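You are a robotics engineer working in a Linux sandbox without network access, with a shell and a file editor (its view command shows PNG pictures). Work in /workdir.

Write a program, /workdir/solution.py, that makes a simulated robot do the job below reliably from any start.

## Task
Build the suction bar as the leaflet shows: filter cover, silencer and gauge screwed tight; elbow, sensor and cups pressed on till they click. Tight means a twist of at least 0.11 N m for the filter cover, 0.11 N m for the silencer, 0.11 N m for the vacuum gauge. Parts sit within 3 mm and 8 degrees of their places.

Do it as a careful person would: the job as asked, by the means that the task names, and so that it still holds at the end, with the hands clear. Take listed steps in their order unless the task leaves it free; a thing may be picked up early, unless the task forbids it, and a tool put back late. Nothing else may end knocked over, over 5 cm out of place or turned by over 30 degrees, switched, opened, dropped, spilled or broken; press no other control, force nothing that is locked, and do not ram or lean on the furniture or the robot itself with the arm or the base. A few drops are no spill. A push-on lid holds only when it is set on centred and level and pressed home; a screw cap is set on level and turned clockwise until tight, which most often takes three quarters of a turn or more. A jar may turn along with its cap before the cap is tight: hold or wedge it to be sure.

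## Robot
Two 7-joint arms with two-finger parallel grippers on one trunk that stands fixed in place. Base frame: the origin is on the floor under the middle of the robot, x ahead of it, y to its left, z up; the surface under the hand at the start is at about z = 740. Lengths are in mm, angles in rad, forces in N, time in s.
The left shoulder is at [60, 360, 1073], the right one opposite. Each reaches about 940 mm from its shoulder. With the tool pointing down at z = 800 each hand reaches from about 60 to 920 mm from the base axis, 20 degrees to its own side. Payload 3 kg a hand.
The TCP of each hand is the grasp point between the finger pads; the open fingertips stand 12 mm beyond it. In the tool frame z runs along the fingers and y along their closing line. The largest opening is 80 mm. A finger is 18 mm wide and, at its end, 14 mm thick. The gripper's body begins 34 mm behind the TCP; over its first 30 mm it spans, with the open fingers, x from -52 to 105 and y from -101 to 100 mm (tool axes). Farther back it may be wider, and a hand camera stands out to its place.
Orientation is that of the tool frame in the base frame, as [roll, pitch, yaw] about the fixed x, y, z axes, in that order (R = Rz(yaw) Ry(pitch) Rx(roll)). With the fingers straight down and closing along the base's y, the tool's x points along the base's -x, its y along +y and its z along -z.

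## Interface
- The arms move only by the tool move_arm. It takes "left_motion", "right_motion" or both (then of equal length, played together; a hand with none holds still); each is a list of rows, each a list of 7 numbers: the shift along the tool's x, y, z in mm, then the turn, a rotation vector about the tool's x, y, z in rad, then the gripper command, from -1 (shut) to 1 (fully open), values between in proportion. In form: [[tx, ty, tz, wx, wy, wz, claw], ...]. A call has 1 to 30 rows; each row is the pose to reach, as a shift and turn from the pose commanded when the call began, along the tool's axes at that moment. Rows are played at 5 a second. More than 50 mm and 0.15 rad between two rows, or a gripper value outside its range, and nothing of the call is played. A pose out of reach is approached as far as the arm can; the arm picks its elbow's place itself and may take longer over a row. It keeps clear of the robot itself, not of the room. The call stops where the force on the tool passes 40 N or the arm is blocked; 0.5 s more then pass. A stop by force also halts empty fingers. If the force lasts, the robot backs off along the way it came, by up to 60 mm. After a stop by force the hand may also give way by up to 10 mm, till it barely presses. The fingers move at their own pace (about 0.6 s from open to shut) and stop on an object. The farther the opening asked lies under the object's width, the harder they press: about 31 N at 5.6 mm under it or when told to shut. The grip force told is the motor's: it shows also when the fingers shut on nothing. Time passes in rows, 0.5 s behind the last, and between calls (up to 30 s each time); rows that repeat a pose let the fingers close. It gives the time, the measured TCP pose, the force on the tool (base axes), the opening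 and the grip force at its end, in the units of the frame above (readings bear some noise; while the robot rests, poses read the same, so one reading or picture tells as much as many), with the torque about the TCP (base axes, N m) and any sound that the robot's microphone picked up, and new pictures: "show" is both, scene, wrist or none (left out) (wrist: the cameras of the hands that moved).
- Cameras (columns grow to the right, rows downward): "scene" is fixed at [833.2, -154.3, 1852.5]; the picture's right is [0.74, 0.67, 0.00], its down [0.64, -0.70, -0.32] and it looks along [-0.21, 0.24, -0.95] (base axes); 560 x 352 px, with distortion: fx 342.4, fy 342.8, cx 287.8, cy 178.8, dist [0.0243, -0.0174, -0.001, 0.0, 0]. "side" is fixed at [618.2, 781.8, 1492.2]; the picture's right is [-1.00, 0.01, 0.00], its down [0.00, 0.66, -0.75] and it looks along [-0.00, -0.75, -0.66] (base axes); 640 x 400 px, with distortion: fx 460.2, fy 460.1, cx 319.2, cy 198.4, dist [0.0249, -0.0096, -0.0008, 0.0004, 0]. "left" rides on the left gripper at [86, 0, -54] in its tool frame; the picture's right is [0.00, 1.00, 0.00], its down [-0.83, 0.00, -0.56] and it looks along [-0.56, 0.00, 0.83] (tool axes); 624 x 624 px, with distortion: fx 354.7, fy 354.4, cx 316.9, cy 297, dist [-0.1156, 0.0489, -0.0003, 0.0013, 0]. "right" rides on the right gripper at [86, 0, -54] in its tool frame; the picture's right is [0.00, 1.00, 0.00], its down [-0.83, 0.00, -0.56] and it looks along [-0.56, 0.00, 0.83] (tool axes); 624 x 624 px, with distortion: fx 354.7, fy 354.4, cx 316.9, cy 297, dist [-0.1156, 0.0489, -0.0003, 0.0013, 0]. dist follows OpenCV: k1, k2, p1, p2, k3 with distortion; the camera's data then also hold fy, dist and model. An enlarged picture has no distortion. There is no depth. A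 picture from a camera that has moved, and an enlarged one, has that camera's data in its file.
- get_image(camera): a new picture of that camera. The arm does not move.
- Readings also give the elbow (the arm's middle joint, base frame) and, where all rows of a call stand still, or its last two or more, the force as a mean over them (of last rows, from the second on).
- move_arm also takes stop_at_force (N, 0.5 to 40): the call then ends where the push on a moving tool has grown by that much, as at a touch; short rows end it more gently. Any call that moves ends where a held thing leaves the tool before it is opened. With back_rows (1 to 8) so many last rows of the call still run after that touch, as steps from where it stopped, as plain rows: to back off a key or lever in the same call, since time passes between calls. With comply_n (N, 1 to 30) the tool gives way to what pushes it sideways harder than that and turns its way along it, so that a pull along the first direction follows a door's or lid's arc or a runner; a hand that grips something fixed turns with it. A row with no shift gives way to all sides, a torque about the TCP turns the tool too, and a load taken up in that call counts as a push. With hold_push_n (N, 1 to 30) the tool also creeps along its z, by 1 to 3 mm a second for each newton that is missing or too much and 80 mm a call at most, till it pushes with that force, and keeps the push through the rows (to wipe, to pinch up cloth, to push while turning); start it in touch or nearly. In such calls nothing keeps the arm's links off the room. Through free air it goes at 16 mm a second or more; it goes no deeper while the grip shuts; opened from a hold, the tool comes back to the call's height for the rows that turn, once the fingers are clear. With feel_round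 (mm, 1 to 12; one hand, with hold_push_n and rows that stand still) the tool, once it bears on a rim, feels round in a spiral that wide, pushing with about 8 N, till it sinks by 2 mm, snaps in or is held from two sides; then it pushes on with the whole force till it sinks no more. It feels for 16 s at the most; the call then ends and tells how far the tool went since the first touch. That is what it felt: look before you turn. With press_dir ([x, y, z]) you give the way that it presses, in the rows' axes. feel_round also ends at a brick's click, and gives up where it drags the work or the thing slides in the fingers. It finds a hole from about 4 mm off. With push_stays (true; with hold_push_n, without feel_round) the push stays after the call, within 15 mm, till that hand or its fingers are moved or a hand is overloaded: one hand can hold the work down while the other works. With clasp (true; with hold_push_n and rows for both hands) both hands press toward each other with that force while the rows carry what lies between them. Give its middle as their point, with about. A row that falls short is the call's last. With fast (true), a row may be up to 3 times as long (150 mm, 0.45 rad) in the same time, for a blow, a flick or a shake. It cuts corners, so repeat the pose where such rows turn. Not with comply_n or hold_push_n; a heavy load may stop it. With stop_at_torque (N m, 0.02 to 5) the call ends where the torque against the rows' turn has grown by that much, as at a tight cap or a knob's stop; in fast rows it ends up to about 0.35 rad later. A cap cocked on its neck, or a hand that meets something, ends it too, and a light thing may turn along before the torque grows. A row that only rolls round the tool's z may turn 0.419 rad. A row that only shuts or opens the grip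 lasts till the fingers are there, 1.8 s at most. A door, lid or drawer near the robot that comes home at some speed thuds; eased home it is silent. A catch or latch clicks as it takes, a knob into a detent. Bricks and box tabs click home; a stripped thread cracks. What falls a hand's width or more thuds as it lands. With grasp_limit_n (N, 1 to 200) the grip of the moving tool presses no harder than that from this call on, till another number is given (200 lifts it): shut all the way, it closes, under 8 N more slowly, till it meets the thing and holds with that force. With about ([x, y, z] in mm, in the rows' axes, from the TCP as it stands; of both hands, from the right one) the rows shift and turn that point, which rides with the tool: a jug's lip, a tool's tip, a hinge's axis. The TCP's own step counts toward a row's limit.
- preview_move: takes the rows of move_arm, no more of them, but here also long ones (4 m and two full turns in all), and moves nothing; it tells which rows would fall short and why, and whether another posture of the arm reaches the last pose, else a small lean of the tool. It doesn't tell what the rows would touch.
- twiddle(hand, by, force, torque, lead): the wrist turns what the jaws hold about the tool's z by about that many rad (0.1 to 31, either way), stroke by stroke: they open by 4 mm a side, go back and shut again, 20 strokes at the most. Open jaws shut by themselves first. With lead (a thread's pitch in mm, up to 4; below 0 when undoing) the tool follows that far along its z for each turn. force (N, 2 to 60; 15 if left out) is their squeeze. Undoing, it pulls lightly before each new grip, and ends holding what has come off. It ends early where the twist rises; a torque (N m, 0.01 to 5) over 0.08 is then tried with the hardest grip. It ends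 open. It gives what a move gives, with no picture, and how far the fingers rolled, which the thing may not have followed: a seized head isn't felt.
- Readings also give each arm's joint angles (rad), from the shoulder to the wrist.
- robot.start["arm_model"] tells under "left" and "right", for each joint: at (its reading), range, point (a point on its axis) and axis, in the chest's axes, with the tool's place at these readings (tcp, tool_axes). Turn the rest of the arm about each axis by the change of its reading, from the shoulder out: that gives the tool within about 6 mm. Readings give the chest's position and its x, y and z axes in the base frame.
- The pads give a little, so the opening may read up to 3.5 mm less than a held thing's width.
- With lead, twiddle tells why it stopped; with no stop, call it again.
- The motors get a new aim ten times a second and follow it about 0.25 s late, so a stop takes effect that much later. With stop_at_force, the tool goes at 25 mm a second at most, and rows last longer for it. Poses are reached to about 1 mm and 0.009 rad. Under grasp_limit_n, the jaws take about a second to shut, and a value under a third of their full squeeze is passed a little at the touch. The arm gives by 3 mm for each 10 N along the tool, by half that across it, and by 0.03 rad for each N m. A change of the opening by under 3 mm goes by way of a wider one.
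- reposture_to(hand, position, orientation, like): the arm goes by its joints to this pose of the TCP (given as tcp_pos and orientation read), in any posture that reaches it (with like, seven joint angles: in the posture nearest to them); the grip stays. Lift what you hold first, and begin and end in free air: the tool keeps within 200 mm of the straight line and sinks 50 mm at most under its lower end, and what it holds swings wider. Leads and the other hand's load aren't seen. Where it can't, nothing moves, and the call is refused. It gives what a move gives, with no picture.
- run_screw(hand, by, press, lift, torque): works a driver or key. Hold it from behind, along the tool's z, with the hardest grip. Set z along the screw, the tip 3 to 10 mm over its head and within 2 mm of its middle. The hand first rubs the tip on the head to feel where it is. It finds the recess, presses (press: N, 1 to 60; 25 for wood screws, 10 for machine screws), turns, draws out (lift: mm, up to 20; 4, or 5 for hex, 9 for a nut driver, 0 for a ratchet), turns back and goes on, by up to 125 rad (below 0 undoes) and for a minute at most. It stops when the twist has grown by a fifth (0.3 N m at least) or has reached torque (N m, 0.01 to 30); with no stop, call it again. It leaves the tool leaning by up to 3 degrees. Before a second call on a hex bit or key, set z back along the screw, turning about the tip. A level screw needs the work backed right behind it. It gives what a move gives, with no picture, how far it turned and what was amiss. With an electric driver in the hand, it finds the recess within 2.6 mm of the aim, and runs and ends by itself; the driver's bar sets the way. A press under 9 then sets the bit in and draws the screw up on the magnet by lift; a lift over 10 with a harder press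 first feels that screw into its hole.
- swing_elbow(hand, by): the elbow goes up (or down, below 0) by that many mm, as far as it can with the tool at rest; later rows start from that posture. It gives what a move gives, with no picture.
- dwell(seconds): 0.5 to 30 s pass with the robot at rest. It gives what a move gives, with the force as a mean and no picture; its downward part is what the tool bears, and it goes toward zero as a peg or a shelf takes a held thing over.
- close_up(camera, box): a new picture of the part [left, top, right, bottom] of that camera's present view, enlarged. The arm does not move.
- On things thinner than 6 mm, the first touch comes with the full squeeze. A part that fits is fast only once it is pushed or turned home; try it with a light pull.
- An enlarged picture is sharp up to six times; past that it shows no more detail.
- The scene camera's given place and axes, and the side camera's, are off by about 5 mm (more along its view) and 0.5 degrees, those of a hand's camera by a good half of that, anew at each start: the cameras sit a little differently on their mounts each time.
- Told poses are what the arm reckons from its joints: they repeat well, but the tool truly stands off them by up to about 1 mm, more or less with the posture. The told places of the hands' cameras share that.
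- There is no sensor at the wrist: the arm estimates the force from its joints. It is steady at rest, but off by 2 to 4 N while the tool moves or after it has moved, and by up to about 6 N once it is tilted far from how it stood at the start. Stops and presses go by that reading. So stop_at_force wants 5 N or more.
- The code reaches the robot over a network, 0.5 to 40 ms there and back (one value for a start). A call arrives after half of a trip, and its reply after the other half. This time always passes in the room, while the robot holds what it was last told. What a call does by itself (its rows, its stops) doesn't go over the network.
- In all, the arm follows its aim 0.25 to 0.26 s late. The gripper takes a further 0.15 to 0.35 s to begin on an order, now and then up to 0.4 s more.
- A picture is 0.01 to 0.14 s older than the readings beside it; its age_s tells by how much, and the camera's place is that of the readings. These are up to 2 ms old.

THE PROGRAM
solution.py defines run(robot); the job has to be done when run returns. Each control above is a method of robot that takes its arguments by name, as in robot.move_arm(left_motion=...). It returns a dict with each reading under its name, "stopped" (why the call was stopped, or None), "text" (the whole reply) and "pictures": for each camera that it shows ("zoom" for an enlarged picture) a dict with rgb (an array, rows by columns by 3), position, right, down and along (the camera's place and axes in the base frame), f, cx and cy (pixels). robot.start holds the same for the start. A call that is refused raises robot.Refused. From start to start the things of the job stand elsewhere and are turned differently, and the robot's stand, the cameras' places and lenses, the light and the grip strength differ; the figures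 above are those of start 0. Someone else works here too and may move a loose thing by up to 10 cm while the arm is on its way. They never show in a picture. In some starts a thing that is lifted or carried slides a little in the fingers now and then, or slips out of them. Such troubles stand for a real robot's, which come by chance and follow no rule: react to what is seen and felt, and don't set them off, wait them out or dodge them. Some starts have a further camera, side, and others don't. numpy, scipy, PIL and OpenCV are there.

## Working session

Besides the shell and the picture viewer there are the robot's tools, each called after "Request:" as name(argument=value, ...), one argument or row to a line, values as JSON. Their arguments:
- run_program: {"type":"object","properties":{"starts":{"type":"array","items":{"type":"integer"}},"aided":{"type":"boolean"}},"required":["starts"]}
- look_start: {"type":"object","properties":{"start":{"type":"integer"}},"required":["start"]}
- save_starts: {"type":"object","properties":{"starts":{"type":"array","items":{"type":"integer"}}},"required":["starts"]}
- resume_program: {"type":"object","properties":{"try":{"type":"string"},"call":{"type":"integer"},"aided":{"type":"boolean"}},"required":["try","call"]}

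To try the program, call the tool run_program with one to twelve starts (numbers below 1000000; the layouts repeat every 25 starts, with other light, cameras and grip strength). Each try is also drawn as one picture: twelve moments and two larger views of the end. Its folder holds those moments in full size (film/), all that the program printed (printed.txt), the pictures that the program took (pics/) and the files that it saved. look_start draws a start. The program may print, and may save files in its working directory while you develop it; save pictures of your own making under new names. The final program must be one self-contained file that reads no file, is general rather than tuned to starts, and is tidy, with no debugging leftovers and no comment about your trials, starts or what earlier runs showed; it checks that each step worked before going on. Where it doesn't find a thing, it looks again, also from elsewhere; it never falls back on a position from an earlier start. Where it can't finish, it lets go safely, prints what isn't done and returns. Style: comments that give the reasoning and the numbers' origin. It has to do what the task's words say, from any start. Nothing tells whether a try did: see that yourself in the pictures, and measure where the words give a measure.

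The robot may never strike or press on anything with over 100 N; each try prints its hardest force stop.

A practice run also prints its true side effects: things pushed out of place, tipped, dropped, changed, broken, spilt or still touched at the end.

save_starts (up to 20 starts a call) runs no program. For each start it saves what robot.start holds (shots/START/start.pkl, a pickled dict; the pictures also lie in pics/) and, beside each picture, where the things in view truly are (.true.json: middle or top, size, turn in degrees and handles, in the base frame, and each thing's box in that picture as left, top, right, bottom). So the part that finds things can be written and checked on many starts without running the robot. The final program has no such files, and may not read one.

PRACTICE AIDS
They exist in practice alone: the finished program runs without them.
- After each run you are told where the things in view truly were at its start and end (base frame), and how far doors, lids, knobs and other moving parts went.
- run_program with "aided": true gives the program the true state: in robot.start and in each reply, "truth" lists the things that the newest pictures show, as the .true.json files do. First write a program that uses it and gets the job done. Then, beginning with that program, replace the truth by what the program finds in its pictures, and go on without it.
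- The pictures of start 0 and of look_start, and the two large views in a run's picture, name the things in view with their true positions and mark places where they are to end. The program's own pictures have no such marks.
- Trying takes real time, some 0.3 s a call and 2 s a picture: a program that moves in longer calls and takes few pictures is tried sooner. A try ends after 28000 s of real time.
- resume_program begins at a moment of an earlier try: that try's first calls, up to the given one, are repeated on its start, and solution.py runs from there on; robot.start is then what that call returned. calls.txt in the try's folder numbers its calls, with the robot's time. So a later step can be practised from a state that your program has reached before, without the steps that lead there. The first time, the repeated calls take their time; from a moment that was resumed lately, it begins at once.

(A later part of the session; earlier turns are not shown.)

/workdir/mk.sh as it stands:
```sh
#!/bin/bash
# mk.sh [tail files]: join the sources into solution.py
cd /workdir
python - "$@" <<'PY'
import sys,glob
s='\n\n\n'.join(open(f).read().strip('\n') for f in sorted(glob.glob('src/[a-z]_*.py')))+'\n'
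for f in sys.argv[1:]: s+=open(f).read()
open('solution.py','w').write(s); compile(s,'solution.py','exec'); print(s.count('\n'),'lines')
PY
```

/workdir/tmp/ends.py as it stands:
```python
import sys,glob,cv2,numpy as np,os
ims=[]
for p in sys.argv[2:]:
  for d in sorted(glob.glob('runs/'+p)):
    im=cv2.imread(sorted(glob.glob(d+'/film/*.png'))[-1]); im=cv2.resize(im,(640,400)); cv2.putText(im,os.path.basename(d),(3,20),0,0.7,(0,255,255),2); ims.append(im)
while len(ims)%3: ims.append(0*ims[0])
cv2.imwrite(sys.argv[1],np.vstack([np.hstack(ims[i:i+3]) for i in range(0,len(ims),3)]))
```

```bash
cd /workdir && cat src/c_vision.py
```

```text
# -------------------------------------------------------------------- seeing

STILL = np.zeros((1, 3))  # as a list of shifts to try: none at all


class View:
    """A picture with its camera. screens are (shape, pose) pairs that stand in its way."""

    def __init__(self, picture, mount=np.eye(4), screens=(), white=None):
        axes = np.c_[picture["right"], picture["down"], picture["along"]]
        self.told = pose(picture["position"], Rotation.from_matrix(axes).as_matrix())
        self.T = self.told @ mount
        self.screens = list(screens)
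        self.focal = np.array([picture["f"], picture.get("fy", picture["f"])])
        self.centre = np.array([picture["cx"], picture["cy"]]) - 0.5  # told from a pixel's corner
        self.distortion = picture.get("dist", np.zeros(5))
        self.image = cv2.GaussianBlur(np.asarray(picture["rgb"], np.float32), (0, 0), 0.8)
        self.size = np.array(self.image.shape[1::-1])
        # Most of a picture is plain, so its median slope is that of the camera's grain.
        self.grain = max(0.5, float(np.median(norm(np.diff(self.image[::5], axis=1)))))
        self.white = self.table_colour() if white is None else white
        self.maps = {}

    @property
    def eye(self):
        return self.T[:3, 3]

    def table_colour(self):
        """The table makes up the brighter part of the colourless pixels."""
        pixels = self.image[::4, ::4].reshape(-1, 3)
        tint = np.ptp(pixels, axis=1) / (pixels.mean(1) + 1)
        pixels = pixels[tint <= max(0.25, np.percentile(tint, 10))]
        order = np.argsort(pixels.mean(1))
        return np.median(pixels[order[int(0.6 * len(order)):int(0.9 * len(order))]], axis=0) + 1

    def project(self, points):
        p = (np.asarray(points, float) - self.eye) @ self.T[:3, :3]
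        depth = np.maximum(p[..., 2], 1.0)
        x, y = np.clip(p[..., 0] / depth, -3, 3), np.clip(p[..., 1] / depth, -3, 3)
        k1, k2, p1, p2, k3 = self.distortion
        r2 = x * x + y * y
        gain = 1 + r2 * (k1 + r2 * (k2 + r2 * k3))
        bent = [x * gain + 2 * p1 * x * y + p2 * (r2 + 2 * x * x),
                y * gain + 2 * p2 * x * y + p1 * (r2 + 2 * y * y)]
        return np.stack(bent, -1) * self.focal + self.centre

    def scale(self, point):
        """Pixels per mm at a point."""
        return self.focal[0] / norm(point - self.eye)

    def holds(self, pixels):
        return ((pixels > 2) & (pixels < self.size - 3)).all(-1)

    def shows(self, points, others=()):
        """Which points are in the picture, and 1.5 mm clear of whatever stands before them."""
        shown = self.holds(self.project(points))
        for shape, T in [*self.screens, *others]:
            back = inverse(T)
            shown &= ~shape.hides(apply(back, points), apply(back, self.eye), 1.5)
        return shown

    def read(self, values, pixels):
        """A map's values at the nearest pixels, zero outside the picture."""
        pixels = pixels.astype(np.float32)
        return cv2.remap(values, pixels, None, cv2.INTER_NEAREST, borderValue=0)

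    def colour(self, name):
        """How well each pixel, from 0 to 1, fits one of the COLOURS."""
        if name == "ribbed":
            return self.ribbed
        if name not in self.maps:
            hue, saturations, brightnesses = COLOURS[name]
            h, s, v = self.tones
            miss = ((s - np.clip(s, *saturations)) / 0.05) ** 2 + (np.log(v / np.clip(v, *brightnesses)) / 0.25) ** 2
            if hue is not None:
                # The paler a colour, the more a tint of the light shifts its hue.
                miss += ((np.abs(wrap(h - hue, 360)) - 3 - 1.6 / np.maximum(s, 0.1)).clip(0) / 4) ** 2
            self.maps[name] = np.exp(-miss).astype(np.float32)
        return self.maps[name]

    @cached_property
    def tones(self):
        return cv2.split(cv2.cvtColor((self.image / self.white + 0.02).astype(np.float32), cv2.COLOR_RGB2HSV))

    @cached_property
    def busy(self):
        """From 0 to 1, how much the brightness ripples within a millimetre or two."""
        grey, mm = self.image.mean(2), self.focal[0] / 200
        mean = cv2.GaussianBlur(grey, (0, 0), 1 + 0.8 * mm)
        return cv2.GaussianBlur(np.minimum(np.abs(grey - mean) / (0.06 * mean + self.grain), 1), (0, 0), 1 + mm)

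    @cached_property
    def ribbed(self):
        """A spring has no colour of its own, but it ripples all over."""
        steel = cv2.GaussianBlur(self.colour("steel"), (0, 0), 1 + self.focal[0] / 200)
        return np.clip(2.5 * self.busy - 0.9, 0, 1) * steel

    def edge_field(self, blur):
        """Edges as vectors of twice their normal's angle, so that clutter sums to nothing."""
        blur = max(0.5, round(2 * blur) / 2)
        if blur not in self.maps:
            smooth = cv2.GaussianBlur(self.image, (0, 0), blur)
            gx, gy = (cv2.Sobel(smooth, -1, *order, scale=1 / 8) for order in ((1, 0), (0, 1)))
            xx, yy, xy = (np.einsum("ijk,ijk->ij", a, b) for a, b in ((gx, gx), (gy, gy), (gx, gy)))
            slope = np.sqrt(xx + yy) + 1e-6
            # Measured against its surroundings, a faint edge counts nearly as much as a bold one.
            nearby = cv2.GaussianBlur(slope, (0, 0), 3 * blur + 1.5) + self.grain / (0.5 + blur)
            strength = np.clip(slope / nearby - 0.5, 0, 1) / slope ** 2
            self.maps[blur] = np.dstack([(xx - yy) * strength, 2 * xy * strength])
        return self.maps[blur]

    def outline(self, shape, T, others, step):
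        """The edge points of a thing at T that show, their pixels, and the normals there."""
        points, directions = shape.edges(apply(inverse(T), self.eye), step)
        world = apply(T, points)
        shown = self.shows(world, others)
        world, directions = world[shown], directions[shown] @ T[:3, :3].T
        pixels = self.project(world)
        tangents = self.project(world + 0.01 * directions) - pixels
        return world, pixels, tangents[:, ::-1] * (-1, 1) / (norm(tangents)[:, None] + 1e-12)

    def moved_pixels(self, points, shifts):
        """Pixels of the points under each of many small shifts: shifts by points by 2."""
        pixels = self.project(points)
        slopes = self.project(points + np.eye(3)[:, None]) - pixels
        return pixels + (shifts @ slopes.reshape(3, -1)).reshape(len(shifts), -1, 2)

    def edge_match(self, shape, T, shifts, others, coarse):
        """How well the edges match under each shift, if they may be coarse mm off."""
        points, _, normals = self.outline(shape, T, others, max(1.0, 2 * coarse))
        if len(points) < 8:
            return np.zeros(len(shifts))
        field = self.edge_field(coarse * self.scale(T[:3, 3]))
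        nx, ny = normals.T
        wanted = np.c_[nx * nx - ny * ny, 2 * nx * ny].ravel()
        batches = np.array_split(shifts, 1 + len(shifts) * len(points) // 500000)  # to spare memory
        return np.concatenate([self.read(field, self.moved_pixels(points, batch)).reshape(len(batch), -1) @ wanted
                               for batch in batches]) / len(points)

    def colour_match(self, kind, T, shifts):
        """How well all of a part's patches that face the camera match, under each shift."""
        eye = apply(inverse(T), self.eye)
        steep = (eye[2] - kind.height / 2) / norm(eye - kind.height / 2 * UP)
        in_sight = {"side": abs(steep) < 0.97, "neck": -0.9 < steep < 0.55,
                    "top": steep > 0.45, "foot": steep < -0.45, "always": True}
        patches, matches = [patch for patch in kind.patches if in_sight[patch[1]]], []
        for colour, group in itertools.groupby(patches, FIRST):
            for _, where, points in group:
                points = apply(T @ spin(bearing(eye)) if where in ("side", "neck") else T, points)
                matches.append(self.read(self.colour(colour), self.moved_pixels(points, shifts)).mean(1))
            if np.max(matches) < 0.3:
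                break
        if np.max(matches, initial=0) < 0.3:
            return np.zeros(len(shifts))
        # A gleam may wash out any one patch.
        return np.exp(np.log(0.15 + 0.85 * np.minimum(1.3 * np.array(matches), 1)).mean(0))

    def nearest_edges(self, pixels, normals, reach):
        """How far along each normal the likeliest edge lies, and how far to trust it."""
        steps = span(reach + 1.5, 0.5)
        lines = pixels[:, None] + steps[:, None] * normals[:, None]
        tangents = normals[:, None, ::-1] * (-1, 1)
        profile = np.mean([cv2.remap(self.image, (lines + aside * tangents).astype(np.float32), None,
                                     cv2.INTER_CUBIC, borderMode=cv2.BORDER_REPLICATE)
                           for aside in (-1.5, 0, 1.5)], axis=0)
        slope = norm(profile[:, 2:] - profile[:, :-2])
        before, here, after, steps = slope[:, :-2], slope[:, 1:-1], slope[:, 2:], steps[2:-2]
        merit = ((here >= before) & (here > after)) * np.sqrt(here) * np.exp(-(steps / reach) ** 2)
        best = np.arange(len(pixels)), merit.argmax(1)
        a, b, c = before[best], here[best], after[best]
        between = np.clip(0.25 * (a - c) / np.minimum(a - 2 * b + c, -1e-6), -0.25, 0.25)
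        return steps[best[1]] + between, np.clip(b / self.grain / 2 - 0.8, 0, 1) * (merit[best] > 0)


def fit(views, shape, T, spread, others=(), reach=1.5, frame=None, expected=None):
    """Move a thing from T till its edges lie on those of the views.

    spread says how far it may shift and turn from the expected pose, along and about the axes
    of frame; reach is how many mm its edges may be off at first. Gives the pose, and the share
    of its edges that are really there.
    """
    frame = pose(T[:3, 3]) if frame is None else frame
    expected = T if expected is None else expected
    stiffness = np.diag(np.array(spread, float) ** -2)
    for reach in [*np.geomspace(reach, 0.35, 6), 0.35]:
        rows = []
        for view in views:
            scale = view.scale(T[:3, 3])
            points, pixels, normals = view.outline(shape, T, others, max(0.7, 3 / scale))
            if len(points) < 8:
                continue
            limit = max(1.2, reach * np.median(view.scale(points)))
            miss, trust = view.nearest_edges(pixels, normals, limit)
            pull = ((view.project(points + 0.01 * np.eye(3)[:, None]) - pixels) * normals).sum(2).T / 0.01
            pull = pull @ frame[:3, :3]
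            lever = np.cross(apply(inverse(frame), points), pull)
            rows.append(np.c_[np.c_[pull, lever, miss] / limit, trust])
        if not rows:
            return T, 0.0
        rows = np.vstack(rows)
        slopes, miss, trust = rows[:, :6], rows[:, 6], rows[:, 7]
        so_far = inverse(frame) @ T @ inverse(expected) @ frame
        so_far, step = np.r_[so_far[:3, 3], rotvec(so_far)], np.zeros(6)
        for _ in range(5):
            # Stray edges get little weight; neighbours err alike, so each counts for little.
            weighted = slopes.T * trust / (1 + ((miss - slopes @ step) / 0.5) ** 2) ** 2
            step = np.linalg.solve(weighted @ slopes + stiffness, weighted @ miss - stiffness @ so_far)
        T = frame @ pose(step[:3], step[3:]) @ inverse(frame) @ T
    return T, float(np.mean(trust * np.exp(-((miss - slopes @ step) / 0.6) ** 2)))


def best_matches(views, shape, poses, shifts, others, coarse, count=1):
    """The best few of all the poses under all the shifts, at most one for each pose."""
    found = []
    for T in poses:
        match = sum(view.edge_match(shape, T, shifts, others, coarse) for view in views)
        found.append((match.max(), pose(shifts[match.argmax()]) @ T))
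    return [T for _, T in sorted(found, key=FIRST, reverse=True)[:count]]


def spot_bar(view):
    """Rough pose of the bar from its red top, and how far that patch is from the bar's size."""
    x, y = np.arange(200, 1200, 2), np.arange(-800, 800, 2)  # all that the arms can reach
    plane = grid(x, y, [TABLE + BAR_SIZE[2]]).reshape(len(x), len(y), 3)
    red = (view.read(view.colour("red"), view.project(plane)) > 0.4).astype(np.uint8)
    red = cv2.morphologyEx(red, cv2.MORPH_OPEN, np.ones((3, 3)))
    count, labels, stats, _ = cv2.connectedComponentsWithStats(red)
    if count < 2:
        return np.inf, None
    patch = plane[labels == 1 + np.argmax(stats[1:, cv2.CC_STAT_AREA])][:, :2]
    middle, sides, degrees = cv2.minAreaRect(patch.astype(np.float32))
    yaw = wrap(np.radians(degrees + 90 * (sides[0] > sides[1])), np.pi)
    return norm(np.sort(sides) - BAR_SIZE[:2]), pose((*middle, TABLE), yaw * UP)


def find_bar(view, near):
    """The bar's pose in a view, from a guess some 25 mm off, and the share of edges found."""
    poses = [near @ spin(end + yaw) for end in (0, np.pi) for yaw in span(0.06, 0.02)]
    guesses = best_matches([view], BAR, poses, grid(span(27, 3), span(27, 3), [0]), (), 2.0, count=3)
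    poses = [T @ spin(yaw) for T in guesses for yaw in span(0.01, 0.01)]
    guesses = best_matches([view], BAR, poses, grid(span(6, 1.5), span(6, 1.5), span(4, 2)), (), 1.0, count=3)
    fits = [fit([view], BAR, T, (5, 5, 5, 0.01, 0.01, 0.03), reach=3) for T in guesses]
    return max(fits, key=SECOND)


def find_pads(view, tool):
    """Where the open pads seem to be, from the tool's told pose, and the share of their edges found."""
    view = copy.copy(view)
    view.screens = []
    shifts = grid(span(9, 0.6), span(9, 0.6), span(14, 1)) @ view.T[:3, :3].T
    [T] = best_matches([view], PADS, [tool], shifts, (), 0.3)
    return fit([view], PADS, T, (9, 9, 9, 0.005, 0.005, 0.005), reach=0.8)


def calibrate(sightings):
    """The bar's pose and each hand camera's true mount, from (hand, view, bar as seen there).

    The bar stands still, so it has to come out in one place from all sides, and the pads have to
    come out on the tool.
    """
    hands = list(dict.fromkeys(hand for hand, _, _ in sightings))
    rough = sightings[-1][2]
    rough = pose((*rough[:2, 3], TABLE), bearing(rough[:3, 0]) * UP)
    on_bar, on_pads = [], []
    for hand, view, T in sightings:
        points = view.outline(BAR, T, (), 12)[0]
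        on_bar.append((hands.index(hand), view.told, apply(inverse(T), points), apply(inverse(view.T), points)))
        T, quality = find_pads(view, view.told @ inverse(hand.camera))
        if quality > 0.7:
            on_pads.append((hands.index(hand), hand.camera, apply(inverse(view.T), T[:3, 3])))

    def unpack(x):
        return rough @ pose(x[:3], x[3] * UP), [pose(m[:3], m[3:]) for m in x[4:].reshape(-1, 6)]

    # What the task says of the mounts; a told pose is good to about half a millimetre.
    spread = np.array([50, 50, 0.7, 0.1] + [2, 2, 4, 0.004, 0.004, 0.004] * len(hands))

    def misses(x):
        bar, mounts = unpack(x)
        rows = [(apply(told @ mounts[i], seen) - apply(bar, points)).ravel() / 0.5 / np.sqrt(len(points))
                for i, told, points, seen in on_bar]
        rows += [apply(camera @ mounts[i], seen) / 0.2 for i, camera, seen in on_pads]
        return np.concatenate([*rows, x / spread])

    bar, mounts = unpack(least_squares(misses, 0 * spread, x_scale=spread).x)
    return bar, dict(zip(hands, mounts))


def rests(kind, fallen, count=24):
    """Poses in which a part rests on z = 0 with its middle over the origin, in count headings where those matter."""
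    poses = [spin(turn) for turn in around(count) if turn == 0 or turn < kind.period]
    for up in kind.ups if fallen else ():
        T = pose(turn=(0, -np.arccos(up[2]), 0)) @ spin(-np.arctan2(up[1], up[0]))
        T = pose((*-kind.middle(T)[:2], -kind.lowest(T))) @ T
        poses += [spin(turn) @ T for turn in around(count if kind.period or up[2] > -0.9 else 1)]
    return poses


def close_to(point, things):
    """Those of the (shape, pose) things that may stand in the way of a look at a point."""
    return [(shape, T) for shape, T in things if norm(T[:2, 3] - point[:2]) < (260 if shape is BAR else 75)]


def spot_parts(view, kind, poses, centre, radius, levels, others):
    """Parts of a kind within about radius of centre, as (merit, pose), the best first.

    poses are the rests to try, and levels(point) the heights on which a part may rest there.
    """
    shifts = grid(span(15, 1.5), span(15, 1.5), [0])
    tiles = grid(span(radius + 14, 30), span(radius + 14, 30), [0]) + (*centre[:2], 0)
    tiles[:, 2] = [np.mean(levels(tile)) for tile in tiles]
    middles = tiles + kind.middle(poses[-1])
    # Only near an edge and near its most telling colour is it worth matching a part.
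    nearby = np.ones([int(50 * np.median(view.scale(middles)))] * 2)
    hints = np.minimum(cv2.dilate(cv2.blur(view.colour(kind.patches[0][0]), (3, 3)), nearby),
                       cv2.dilate(view.busy, nearby))
    guesses = []
    for tile, rest in itertools.product(tiles[view.read(hints, view.project(middles)[None])[0] > 0.35], poses):
        T = pose(tile) @ rest
        match = view.colour_match(kind, T, shifts)
        likely = np.flatnonzero(match > 0.25)
        if len(likely):
            match = match[likely] * view.edge_match(kind.shape, T, shifts[likely], (), 0.8)
            guesses.append((match.max(), pose(shifts[likely[match.argmax()]]) @ T))
    guesses.sort(key=FIRST, reverse=True)
    found = []
    while guesses and guesses[0][0] > 0.06 and len(found) < 6:
        place = kind.middle(guesses[0][1])
        here = [T for _, T in guesses if norm(kind.middle(T) - place) < 15][:2 + len(poses) // 6]
        guesses = [guess for guess in guesses if norm(kind.middle(guess[1]) - place) >= 15]
        # Along the line of sight, a part's size tells on which level it rests.
        sight = (view.eye - place) / (view.eye - place)[2]
        fits = [examine(view, kind, pose(sight * (level - kind.lowest(T))) @ T, close_to(place, others))
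                for T in here for level in levels(place)]
        found.append(max(fits, key=FIRST))
    return sorted(found, key=FIRST, reverse=True)


def settle(view, kind, T, others, headings=(0,)):
    """Slide a part about on its level, by up to 3 mm, and turn it, to where its edges match best."""
    shifts = grid(span(3, 0.5), span(3, 0.5), [0])
    if len(headings) > 1:
        poses = [turn_about(kind.middle(T), heading * UP) @ T for heading in headings]
        [T] = best_matches([view], kind.shape, poses, shifts, others, 0.75)
    return best_matches([view], kind.shape, [T @ spin(turn) for turn in around(kind.phases)], shifts, others, 0.3)[0]


def merit_of(view, kind, T, others, quality, credit=0.0):
    """From 0 to 1, how well a fitted part's edges and colours match; its colours are credited with so much at least."""
    edges = max(0, view.edge_match(kind.shape, T, STILL, others, 0.3)[0])
    return max(credit, view.colour_match(kind, T, STILL)[0]) * np.sqrt(quality * edges)


def share_shown(view, kind, T, others):
    return view.shows(apply(T, kind.shape.cloud), others).mean()


def examine(view, kind, T, others, credit=0.0):
    """Fit a part that rests near T. Gives its merit and its pose."""
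    def screens():
        return [*others, *[(kind.stand, T)] * bool(kind.stand and slant(T) < 0.1)]

    T = settle(view, kind, T, screens(), span(0.1, 0.1) if kind.period or abs(T[2, 2]) < 0.99 else [0])
    T, quality = fit([view], kind.shape, T, (3, 3, 2, 0.002, 0.002, 0.3), screens(), 0.8, pose(kind.middle(T)))
    return merit_of(view, kind, T, screens(), quality, credit) * min(1, share_shown(view, kind, T, others) / 0.6), T


def recognise(views, kind, T, levels, others):
    """Fit a part that lies near T, in whatever way, to views from several sides. Gives its merit and its pose."""
    def polished(guess):
        [guess] = best_matches(views, kind.shape, [guess], grid(*[span(7.5, 1.25)] * 3), others, 0.9)
        poses = [guess @ spin(turn) for turn in around(kind.phases)]
        [guess] = best_matches(views, kind.shape, poses, grid(*[span(1.5, 0.5)] * 3), others, 0.4)
        reach = 0.8 if kind.phases > 1 else 3  # a spring's edges lie too close together for more
        guess, _ = fit(views, kind.shape, guess, (5, 5, 5, 0.3, 0.3, 0.3), others, reach, pose(kind.middle(guess)))
        merits, shares = [], [share_shown(view, kind, guess, others) for view in views]
        for view in views:  # each has the part in a slightly different place, by the arm's errors
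            own, quality = fit([view], kind.shape, guess, (0.7, 0.7, 0.7, 0.01, 0.01, 0.01), others, 0.8)
            merits.append(merit_of(view, kind, own, others, quality))
        return np.dot(merits, shares) / max(sum(shares), len(views) / 2), guess

    spotted = [spot_parts(view, kind, rests(kind, True), kind.middle(T), 0, levels, others)[:2] for view in views]
    best = max(map(polished, [T, *map(SECOND, itertools.chain(*spotted))]), key=FIRST)
    # It may lie across an edge or lean on something, so it is tipped about till it convinces.
    for number, turn in enumerate(np.random.default_rng(0).normal(0, 0.2, (40, 3))):
        if number >= 5 and best[0] > 0.7:
            break
        best = max(best, polished(turn_about(kind.middle(best[1]), turn) @ best[1]), key=FIRST)
    return best


def find_held(view, kind, T, pinch):
    """Fit a part that was at T when the pads closed on it. Gives a merit from 0 to 1, and its pose.

    pinch is the tool's frame at the pads, between which the part can only slide and swing.
    """
    line, sight = pinch[:3, 1], (kind.middle(T) - view.eye) / norm(kind.middle(T) - view.eye)
    ways = np.array([np.cross(line, sight), line, sight])

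    def polished(guess):
        [guess] = best_matches([view], kind.shape, [guess], grid(span(2, 0.25), span(1, 0.25), [0]) @ ways, (), 0.2)
        frame = pose(kind.middle(guess), np.c_[np.cross(line, guess[:3, 2]), line, guess[:3, 2]])
        moved, quality = fit([view], kind.shape, guess, (3, 1, 3, 0.01, 0.1, 0.3), (), 0.8, frame)
        slid = norm(apply(moved @ inverse(T), pinch[:3, 3]) - pinch[:3, 3])
        # The farther it would have had to slide and swing, the better its edges have to match.
        return quality - 0.007 * slid - 0.2 * slant(inverse(T) @ moved), moved

    unmoved = [T @ spin(turn) for turn in around(kind.phases)]
    poses = [turn_about(pinch[:3, 3], swing * line) @ guess for guess in unmoved for swing in span(0.42, 0.07)]
    shifts = grid(span(13, 0.6), span(1.5, 0.7), span(10, 2.5)) @ ways
    best = max(map(polished, unmoved + best_matches([view], kind.shape, poses, shifts, (), 0.4, count=6)), key=FIRST)
    # A fit sticks fast most easily in what shows least, so those ways are shaken up till it convinces.
    shakes = np.random.default_rng(0).normal(0, (5, 0.13, 2, 1.2 * (kind.phases > 1)), (120, 4))
    for number, (depth, swing, slide, turn) in enumerate(shakes):
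        if number >= 10 and best[0] > 0.77:
            break
        shaken = pose(depth * sight) @ turn_about(kind.middle(best[1]), swing * line) @ best[1]
        best = max(best, polished(shaken @ pose(slide * UP, turn * UP)), key=FIRST)
    return best


def find_seated(view, kind, home, way, others):
    """Fit a part on its seat, at home or up to way above. Gives a merit from 0 to 1, and its pose.

    Colours are of no help here, as the parts mirror the red bar.
    """
    turns = [turn for turn in around(24) if turn < kind.period] or around(kind.phases)
    fits = []
    # Some of a part's rings match at other heights too, so its home has the benefit of the doubt.
    for doubt, heights in ((0, span(1.5, 0.5)), (0.1, np.arange(3, way + 1, 0.7))):
        shifts = grid(span(2.1, 0.7), span(2.1, 0.7), heights)
        for T in best_matches([view], kind.shape, [home @ spin(turn) for turn in turns], shifts, others, 0.35, count=4):
            T, quality = fit([view], kind.shape, T, (0.7, 0.7, 2, 0.02, 0.02, 0.3), others, 0.8)
            edges = max(0, view.edge_match(kind.shape, T, STILL, others, 0.3)[0])
            fits.append((np.sqrt(quality * edges) - doubt, T))
    return max(fits, key=FIRST)


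def find_leaflet(views, bar):
    """The pose of the leaflet's stand behind the bar, and the share of its lines found."""
    places = grid(span(40, 40) + 125, span(120, 40), [0])
    poses = [bar @ pose(place, yaw * UP) for place in places for yaw in span(0.45, 0.03)]
    shifts, others = grid(span(20, 4), span(20, 4), [0]), [(block(50, 180, 0, 30), bar)]
    guesses = [T @ pose((0, panels * 80.5, 0))  # one column of panels looks much like the next
               for view in views for T in best_matches([view], LEAFLET, poses, shifts, others, 2.5)
               for panels in (-1, 0, 1)]
    fits = [fit(views, LEAFLET, T, (9, 9, 1, 0.003, 0.01, 0.05), others, reach=6) for T in guesses]
    return max(fits, key=SECOND)


def find_tray(views, size, slots, parts, level):
    """The pose of a tray from any two of the parts that still stand in their slots, or None."""
    pairs = [(np.array(at), part.T[:2, 3]) for kind, at in slots for part in parts if part.kind is kind]
    poses = [pose((*(p + q) / 2, level), (bearing(q - p) - bearing(b - a)) * UP) @ pose((*-(a + b) / 2, 0))
             for (a, p), (b, q) in itertools.combinations(pairs, 2)
             if norm(a - b) > 70 and abs(norm(a - b) - norm(p - q)) < 5]
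    rim = wire(rectangle(size[0] / 2, size[1] / 2, TRAY))
    return max(poses, key=lambda T: sum(view.edge_match(rim, T, STILL, (), 2.0)[0] for view in views), default=None)


def bare_places(views, near, level):
    """Plain places within 90 mm of those in near, and so on the table: x, y and how far the nearest edge is."""
    x, y = np.arange(300, 1000, 2), np.arange(-400, 400, 2)
    plane = grid(x, y, [level]).reshape(len(x), len(y), 3)
    room = np.zeros(plane.shape[:2])
    for view in views:
        shown = view.shows(plane.reshape(-1, 3)).reshape(room.shape)
        plain = shown & (view.read(view.busy, view.project(plane)) < 0.45)
        room = np.maximum(room, 2 * cv2.distanceTransform(plain.astype(np.uint8), cv2.DIST_L2, 5))
    places = np.dstack([plane[..., :2], room])[::3, ::3].reshape(-1, 3)
    return places[KDTree(np.reshape(near, (-1, 2))).query(places[:, :2])[0] < 90]
```

```bash
cd /workdir && ./mk.sh && cp solution.py tmp/solution_046.py && cp -r src tmp/src_046 && grep -c "truth\|open(\|_log\|_wrap" solution.py; md5sum solution.py
```

```text
2055 lines
0
b5dceb98590a117afbd170f7f812d7e5  solution.py
```

Request:
run_program(
  starts=[314,315,316,317,318,319,320,321],
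)

```text
start 314: the program ran to its end; ended at 771 s after 471 calls; force stops 0; side effects: none; picture: runs/046_start314/film.png
truly, at the start (base frame, mm): coil spring middle [630.0, 360.0, 763.0], turned -90.0 degrees; brass bush middle [630.0, 308.0, 757.0], turned -90.0 degrees; coil spring middle [676.0, 360.0, 763.0], turned -90.0 degrees; brass bush middle [676.0, 308.0, 757.0], turned -90.0 degrees; coil spring middle [722.0, 360.0, 763.0], turned -90.0 degrees; brass bush middle [722.0, 308.0, 757.0], turned -90.0 degrees; coil spring middle [768.0, 360.0, 763.0], turned -90.0 degrees; brass bush middle [768.0, 308.0, 757.0], turned -90.0 degrees; white filter middle [670.0, 176.0, 761.0], turned -91.0 degrees; ejector cartridge middle [668.0, 56.0, 766.0], turned -91.0 degrees; suction cup middle [745.0, -232.0, 765.0], turned -104.0 degrees; suction cup middle [832.0, -255.0, 765.0], turned -104.0 degrees; suction cup middle [725.0, -308.0, 765.0], turned -104.0 degrees; suction cup middle [813.0, -330.0, 765.0], turned -104.0 degrees; air elbow middle [671.0, 242.0, 763.0], turned -91.0 degrees; filter cover middle [669.0, 116.0, 769.0], turned -91.0 degrees
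truly, at the end (base frame, mm): coil spring middle [834.0, 186.0, 789.0], turned -98.0 degrees; brass bush middle [834.0, 185.0, 813.0], turned -100.0 degrees; coil spring middle [834.0, 95.0, 789.0], turned -110.0 degrees; brass bush middle [834.0, 95.0, 813.0], turned -130.0 degrees; coil spring middle [834.0, 4.0, 789.0], turned -110.0 degrees; brass bush middle [834.0, 4.0, 813.0], turned -104.0 degrees; coil spring middle [834.0, -86.0, 789.0], turned -113.0 degrees; brass bush middle [834.0, -86.0, 813.0], turned -120.0 degrees; white filter middle [788.0, 131.0, 793.0], turned -122.0 degrees; ejector cartridge middle [788.0, 50.0, 788.0], turned -31.0 degrees; suction cup middle [834.0, 4.0, 840.0], turned -94.0 degrees; suction cup middle [834.0, 185.0, 840.0], turned -80.0 degrees; suction cup middle [834.0, -86.0, 840.0], turned -74.0 degrees; suction cup middle [834.0, 95.0, 840.0], turned -95.0 degrees; air elbow middle [788.0, 206.0, 785.0], turned -90.0 degrees; filter cover middle [788.0, 132.0, 792.0], turned 3.0 degrees
The suction bar is built.

start 315: the program ran to its end; ended at 772 s after 476 calls; force stops 0; side effects: none; picture: runs/046_start315/film.png
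truly, at the start (base frame, mm): coil spring middle [770.0, 427.0, 763.0], turned -116.0 degrees; brass bush middle [747.0, 380.0, 757.0], turned -116.0 degrees; coil spring middle [811.0, 407.0, 763.0], turned -116.0 degrees; brass bush middle [789.0, 360.0, 757.0], turned -116.0 degrees; coil spring middle [853.0, 387.0, 763.0], turned -116.0 degrees; brass bush middle [830.0, 340.0, 757.0], turned -116.0 degrees; coil spring middle [894.0, 367.0, 763.0], turned -116.0 degrees; brass bush middle [872.0, 320.0, 757.0], turned -116.0 degrees; white filter middle [654.0, 112.0, 761.0], turned -88.0 degrees; ejector cartridge middle [658.0, -8.0, 766.0], turned -88.0 degrees; suction cup middle [780.0, -212.0, 765.0], turned -103.0 degrees; suction cup middle [868.0, -232.0, 765.0], turned -103.0 degrees; suction cup middle [763.0, -288.0, 765.0], turned -103.0 degrees; suction cup middle [851.0, -308.0, 765.0], turned -103.0 degrees; air elbow middle [652.0, 178.0, 763.0], turned -88.0 degrees; filter cover middle [656.0, 52.0, 769.0], turned -88.0 degrees
truly, at the end (base frame, mm): coil spring middle [835.0, 185.0, 789.0], turned -136.0 degrees; brass bush middle [834.0, 185.0, 813.0], turned -125.0 degrees; coil spring middle [834.0, 95.0, 789.0], turned -140.0 degrees; brass bush middle [834.0, 95.0, 813.0], turned -135.0 degrees; coil spring middle [835.0, 5.0, 789.0], turned -136.0 degrees; brass bush middle [834.0, 5.0, 813.0], turned -125.0 degrees; coil spring middle [833.0, -86.0, 789.0], turned -166.0 degrees; brass bush middle [834.0, -86.0, 813.0], turned -145.0 degrees; white filter middle [788.0, 131.0, 793.0], turned -79.0 degrees; ejector cartridge middle [788.0, 50.0, 788.0], turned -89.0 degrees; suction cup middle [834.0, 4.0, 840.0], turned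 -93.0 degrees; suction cup middle [834.0, 185.0, 840.0], turned -63.0 degrees; suction cup middle [834.0, -86.0, 840.0], turned -83.0 degrees; suction cup middle [834.0, 95.0, 840.0], turned -93.0 degrees; air elbow middle [788.0, 206.0, 785.0], turned -90.0 degrees; filter cover middle [788.0, 132.0, 792.0], turned 115.0 degrees
The suction bar is built.

start 316: the program ran to its end; ended at 818 s after 494 calls; force stops 0; side effects: none; picture: runs/046_start316/film.png
truly, at the start (base frame, mm): coil spring middle [611.0, 371.0, 763.0], turned -87.0 degrees; brass bush middle [614.0, 320.0, 757.0], turned -87.0 degrees; coil spring middle [657.0, 374.0, 763.0], turned -87.0 degrees; brass bush middle [660.0, 322.0, 757.0], turned -87.0 degrees; coil spring middle [703.0, 377.0, 763.0], turned -87.0 degrees; brass bush middle [706.0, 325.0, 757.0], turned -87.0 degrees; coil spring middle [749.0, 379.0, 763.0], turned -87.0 degrees; brass bush middle [752.0, 327.0, 757.0], turned -87.0 degrees; white filter middle [630.0, 171.0, 761.0], turned -76.0 degrees; ejector cartridge middle [659.0, 55.0, 766.0], turned -76.0 degrees; suction cup middle [838.0, -263.0, 765.0], turned -88.0 degrees; suction cup middle [928.0, -260.0, 765.0], turned -88.0 degrees; suction cup middle [841.0, -341.0, 765.0], turned -88.0 degrees; suction cup middle [931.0, -338.0, 765.0], turned -88.0 degrees; air elbow middle [615.0, 235.0, 763.0], turned -76.0 degrees; filter cover middle [645.0, 113.0, 769.0], turned -76.0 degrees
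truly, at the end (base frame, mm): coil spring middle [834.0, 186.0, 789.0], turned -100.0 degrees; brass bush middle [834.0, 186.0, 813.0], turned -92.0 degrees; coil spring middle [834.0, 96.0, 789.0], turned -101.0 degrees; brass bush middle [834.0, 96.0, 813.0], turned -103.0 degrees; coil spring middle [834.0, 5.0, 789.0], turned -107.0 degrees; brass bush middle [834.0, 5.0, 813.0], turned -107.0 degrees; coil spring middle [834.0, -85.0, 789.0], turned -117.0 degrees; brass bush middle [834.0, -86.0, 813.0], turned -117.0 degrees; white filter middle [788.0, 132.0, 793.0], turned -55.0 degrees; ejector cartridge middle [788.0, 50.0, 788.0], turned -66.0 degrees; suction cup middle [834.0, -86.0, 840.0], turned -68.0 degrees; suction cup middle [834.0, 186.0, 840.0], turned -21.0 degrees; suction cup middle [834.0, 5.0, 840.0], turned -69.0 degrees; suction cup middle [834.0, 95.0, 840.0], turned -78.0 degrees; air elbow middle [788.0, 206.0, 785.0], turned -90.0 degrees; filter cover middle [788.0, 132.0, 792.0], turned 147.0 degrees
Trouble with the cup: it is not in the fingers, which are 0 mm apart.
The suction bar is built.

start 317: the program ran to its end; ended at 791 s after 483 calls; force stops 0; side effects: none; picture: runs/046_start317/film.png
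truly, at the start (base frame, mm): coil spring middle [688.0, 401.0, 763.0], turned -82.0 degrees; brass bush middle [694.0, 350.0, 757.0], turned -82.0 degrees; coil spring middle [733.0, 408.0, 763.0], turned -82.0 degrees; brass bush middle [740.0, 356.0, 757.0], turned -82.0 degrees; coil spring middle [779.0, 414.0, 763.0], turned -82.0 degrees; brass bush middle [786.0, 362.0, 757.0], turned -82.0 degrees; coil spring middle [824.0, 420.0, 763.0], turned -82.0 degrees; brass bush middle [831.0, 368.0, 757.0], turned -82.0 degrees; white filter middle [636.0, 151.0, 761.0], turned -86.0 degrees; ejector cartridge middle [644.0, 31.0, 766.0], turned -86.0 degrees; suction cup middle [779.0, -191.0, 765.0], turned -112.0 degrees; suction cup middle [862.0, -224.0, 765.0], turned -112.0 degrees; suction cup middle [750.0, -263.0, 765.0], turned -112.0 degrees; suction cup middle [833.0, -297.0, 765.0], turned -112.0 degrees; air elbow middle [631.0, 217.0, 763.0], turned -86.0 degrees; filter cover middle [640.0, 91.0, 769.0], turned -86.0 degrees
truly, at the end (base frame, mm): coil spring middle [834.0, 184.0, 789.0], turned -125.0 degrees; brass bush middle [834.0, 185.0, 813.0], turned -82.0 degrees; coil spring middle [835.0, 95.0, 789.0], turned -102.0 degrees; brass bush middle [834.0, 95.0, 813.0], turned -112.0 degrees; coil spring middle [834.0, 4.0, 789.0], turned -112.0 degrees; brass bush middle [834.0, 5.0, 813.0], turned -102.0 degrees; coil spring middle [833.0, -86.0, 789.0], turned -112.0 degrees; brass bush middle [834.0, -86.0, 813.0], turned -122.0 degrees; white filter middle [788.0, 131.0, 793.0], turned -86.0 degrees; ejector cartridge middle [788.0, 50.0, 788.0], turned -85.0 degrees; suction cup middle [834.0, 4.0, 840.0], turned -94.0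 degrees; suction cup middle [834.0, 185.0, 840.0], turned -74.0 degrees; suction cup middle [834.0, -86.0, 840.0], turned -102.0 degrees; suction cup middle [834.0, 95.0, 840.0], turned -92.0 degrees; air elbow middle [788.0, 206.0, 785.0], turned -91.0 degrees; filter cover middle [788.0, 132.0, 792.0], turned 38.0 degrees
The suction bar is built.

start 318: the program ran to its end; ended at 758 s after 472 calls; force stops 0; side effects: none; picture: runs/046_start318/film.png
truly, at the start (base frame, mm): coil spring middle [755.0, 362.0, 763.0], turned -89.0 degrees; brass bush middle [756.0, 310.0, 757.0], turned -89.0 degrees; coil spring middle [801.0, 363.0, 763.0], turned -89.0 degrees; brass bush middle [802.0, 311.0, 757.0], turned -89.0 degrees; coil spring middle [847.0, 363.0, 763.0], turned -89.0 degrees; brass bush middle [848.0, 311.0, 757.0], turned -89.0 degrees; coil spring middle [893.0, 364.0, 763.0], turned -89.0 degrees; brass bush middle [894.0, 312.0, 757.0], turned -89.0 degrees; white filter middle [618.0, 205.0, 761.0], turned -82.0 degrees; ejector cartridge middle [634.0, 86.0, 766.0], turned -82.0 degrees; suction cup middle [702.0, -199.0, 765.0], turned -105.0 degrees; suction cup middle [789.0, -222.0, 765.0], turned -105.0 degrees; suction cup middle [682.0, -275.0, 765.0], turned -105.0 degrees; suction cup middle [769.0, -298.0, 765.0], turned -105.0 degrees; air elbow middle [609.0, 270.0, 763.0], turned -82.0 degrees; filter cover middle [626.0, 146.0, 769.0], turned -82.0 degrees
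truly, at the end (base frame, mm): coil spring middle [834.0, 185.0, 789.0], turned -99.0 degrees; brass bush middle [834.0, 185.0, 813.0], turned -89.0 degrees; coil spring middle [834.0, 95.0, 789.0], turned -112.0 degrees; brass bush middle [834.0, 95.0, 813.0], turned -110.0 degrees; coil spring middle [834.0, 5.0, 789.0], turned -108.0 degrees; brass bush middle [834.0, 4.0, 813.0], turned -120.0 degrees; coil spring middle [833.0, -86.0, 789.0], turned -119.0 degrees; brass bush middle [834.0, -87.0, 813.0], turned -159.0 degrees; white filter middle [788.0, 132.0, 793.0], turned -116.0 degrees; ejector cartridge middle [788.0, 50.0, 788.0], turned -83.0 degrees; suction cup middle [834.0, 4.0, 840.0], turned -95.0 degrees; suction cup middle [834.0, 185.0, 840.0], turned -65.0 degrees; suction cup middle [834.0, -86.0, 840.0], turned -95.0 degrees; suction cup middle [834.0, 95.0, 840.0], turned -94.0 degrees; air elbow middle [788.0, 206.0, 785.0], turned -90.0 degrees; filter cover middle [788.0, 132.0, 792.0], turned 31.0 degrees
The suction bar is built.

start 319: the program ran to its end; ended at 941 s after 532 calls; force stops 0; side effects: none; picture: runs/046_start319/film.png
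truly, at the start (base frame, mm): coil spring middle [743.0, 344.0, 763.0], turned -82.0 degrees; brass bush middle [750.0, 292.0, 757.0], turned -82.0 degrees; coil spring middle [789.0, 350.0, 763.0], turned -82.0 degrees; brass bush middle [796.0, 299.0, 757.0], turned -82.0 degrees; coil spring middle [834.0, 356.0, 763.0], turned -82.0 degrees; brass bush middle [841.0, 305.0, 757.0], turned -82.0 degrees; coil spring middle [880.0, 363.0, 763.0], turned -82.0 degrees; brass bush middle [887.0, 311.0, 757.0], turned -82.0 degrees; white filter middle [649.0, 197.0, 761.0], turned -96.0 degrees; ejector cartridge middle [636.0, 78.0, 766.0], turned -96.0 degrees; suction cup middle [742.0, -238.0, 765.0], turned -126.0 degrees; suction cup middle [815.0, -291.0, 765.0], turned -126.0 degrees; suction cup middle [697.0, -301.0, 765.0], turned -126.0 degrees; suction cup middle [770.0, -354.0, 765.0], turned -126.0 degrees; air elbow middle [657.0, 263.0, 763.0], turned -96.0 degrees; filter cover middle [643.0, 138.0, 769.0], turned -96.0 degrees
truly, at the end (base frame, mm): coil spring middle [834.0, 185.0, 789.0], turned -91.0 degrees; brass bush middle [834.0, 185.0, 813.0], turned -82.0 degrees; coil spring middle [835.0, 95.0, 789.0], turned -102.0 degrees; brass bush middle [834.0, 95.0, 813.0], turned -72.0 degrees; coil spring middle [834.0, 4.0, 789.0], turned -111.0 degrees; brass bush middle [834.0, 5.0, 813.0], turned -132.0 degrees; coil spring middle [833.0, -86.0, 789.0], turned -112.0 degrees; brass bush middle [834.0, -86.0, 813.0], turned -152.0 degrees; white filter middle [788.0, 132.0, 793.0], turned -128.0 degrees; ejector cartridge middle [788.0, 50.0, 788.0], turned -96.0 degrees; suction cup middle [834.0, 4.0, 840.0], turned -105.0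 degrees; suction cup middle [834.0, 185.0, 840.0], turned -85.0 degrees; suction cup middle [834.0, -86.0, 840.0], turned -115.0 degrees; suction cup middle [834.0, 95.0, 840.0], turned -117.0 degrees; air elbow middle [788.0, 206.0, 785.0], turned -90.0 degrees; filter cover middle [788.0, 132.0, 792.0], turned 97.0 degrees
Trouble with the sensor: it is no longer where it was.
Trouble with the cup: the right hand was stopped on its way (stopped in row 7 (right hand): the held thing left the tool; the commanded pose is now the measured one).
Trouble with the cup: the right hand was stopped on its way (stopped in row 3 (right hand): the held thing left the tool; the commanded pose is now the measured one).
The suction bar is built.

start 320: the program ran to its end; ended at 776 s after 478 calls; force stops 0; side effects: none; picture: runs/046_start320/film.png
truly, at the start (base frame, mm): coil spring middle [682.0, 329.0, 763.0], turned -62.0 degrees; brass bush middle [706.0, 283.0, 757.0], turned -62.0 degrees; coil spring middle [722.0, 350.0, 763.0], turned -62.0 degrees; brass bush middle [747.0, 305.0, 757.0], turned -62.0 degrees; coil spring middle [763.0, 372.0, 763.0], turned -62.0 degrees; brass bush middle [787.0, 326.0, 757.0], turned -62.0 degrees; coil spring middle [804.0, 394.0, 763.0], turned -62.0 degrees; brass bush middle [828.0, 348.0, 757.0], turned -62.0 degrees; white filter middle [638.0, 131.0, 761.0], turned -87.0 degrees; ejector cartridge middle [645.0, 11.0, 766.0], turned -87.0 degrees; suction cup middle [798.0, -216.0, 765.0], turned -113.0 degrees; suction cup middle [881.0, -251.0, 765.0], turned -113.0 degrees; suction cup middle [768.0, -288.0, 765.0], turned -113.0 degrees; suction cup middle [850.0, -323.0, 765.0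], turned -113.0 degrees; air elbow middle [635.0, 197.0, 763.0], turned -87.0 degrees; filter cover middle [642.0, 71.0, 769.0], turned -87.0 degrees
truly, at the end (base frame, mm): coil spring middle [835.0, 185.0, 789.0], turned -72.0 degrees; brass bush middle [834.0, 185.0, 813.0], turned -62.0 degrees; coil spring middle [834.0, 95.0, 789.0], turned -71.0 degrees; brass bush middle [834.0, 95.0, 813.0], turned -102.0 degrees; coil spring middle [835.0, 4.0, 789.0], turned -82.0 degrees; brass bush middle [834.0, 5.0, 813.0], turned -72.0 degrees; coil spring middle [834.0, -86.0, 789.0], turned -92.0 degrees; brass bush middle [834.0, -86.0, 813.0], turned -132.0 degrees; white filter middle [788.0, 131.0, 793.0], turned -78.0 degrees; ejector cartridge middle [788.0, 50.0, 788.0], turned -77.0 degrees; suction cup middle [834.0, 4.0, 840.0], turned -93.0 degrees; suction cup middle [834.0, 185.0, 840.0], turned -73.0 degrees; suction cup middle [834.0, -86.0, 840.0], turned -103.0 degrees; suction cup middle [834.0, 95.0, 840.0], turned -93.0 degrees; air elbow middle [788.0, 206.0, 785.0], turned -91.0 degrees; filter cover middle [788.0, 132.0, 792.0], turned 30.0 degrees
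The suction bar is built.

start 321: the program ran to its end; ended at 859 s after 518 calls; force stops 0; side effects: none; picture: runs/046_start321/film.png
truly, at the start (base frame, mm): coil spring middle [679.0, 409.0, 763.0], turned -99.0 degrees; brass bush middle [671.0, 358.0, 757.0], turned -99.0 degrees; coil spring middle [725.0, 402.0, 763.0], turned -99.0 degrees; brass bush middle [717.0, 350.0, 757.0], turned -99.0 degrees; coil spring middle [770.0, 395.0, 763.0], turned -99.0 degrees; brass bush middle [762.0, 343.0, 757.0], turned -99.0 degrees; coil spring middle [815.0, 388.0, 763.0], turned -99.0 degrees; brass bush middle [808.0, 336.0, 757.0], turned -99.0 degrees; white filter middle [646.0, 183.0, 761.0], turned -90.0 degrees; ejector cartridge middle [645.0, 63.0, 766.0], turned -90.0 degrees; suction cup middle [676.0, -245.0, 765.0], turned -103.0 degrees; suction cup middle [764.0, -266.0, 765.0], turned -103.0 degrees; suction cup middle [659.0, -321.0, 765.0], turned -103.0 degrees; suction cup middle [746.0, -342.0, 765.0], turned -103.0 degrees; air elbow middle [647.0, 249.0, 763.0], turned -90.0 degrees; filter cover middle [646.0, 123.0, 769.0], turned -90.0 degrees
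truly, at the end (base frame, mm): coil spring middle [834.0, 185.0, 789.0], turned -120.0 degrees; brass bush middle [834.0, 186.0, 813.0], turned -109.0 degrees; coil spring middle [834.0, 95.0, 789.0], turned -120.0 degrees; brass bush middle [834.0, 95.0, 813.0], turned -118.0 degrees; coil spring middle [834.0, 5.0, 789.0], turned -125.0 degrees; brass bush middle [834.0, 5.0, 813.0], turned -119.0 degrees; coil spring middle [834.0, -86.0, 789.0], turned -113.0 degrees; brass bush middle [834.0, -86.0, 813.0], turned -133.0 degrees; white filter middle [788.0, 132.0, 793.0], turned -121.0 degrees; ejector cartridge middle [788.0, 50.0, 788.0], turned -91.0 degrees; suction cup middle [834.0, 4.0, 840.0], turned -93.0 degrees; suction cup middle [834.0, 185.0, 840.0], turned -46.0 degrees; suction cup middle [834.0, -86.0, 840.0], turned -71.0 degrees; suction cup middle [834.0, 95.0, 840.0], turned -94.0 degrees; air elbow middle [788.0, 206.0, 785.0], turned -90.0 degrees; filter cover middle [788.0, 132.0, 792.0], turned 103.0 degrees
Trouble with the bush: the left hand was stopped on its way (stopped in row 9 (left hand): the held thing left the tool; the commanded pose is now the measured one).
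The suction bar is built.
```

```bash
cd /workdir && python tmp/ends.py tmp/s1.png '046*'; ls runs/046_start314; head -3 runs/046_start314/calls.txt | cut -c1-250
```

```text
calls.txt
film
film.png
pics
printed.txt
solution.py
1 0.1 s get_image
2 0.1 s get_image
3 2.0 s move_arm
```

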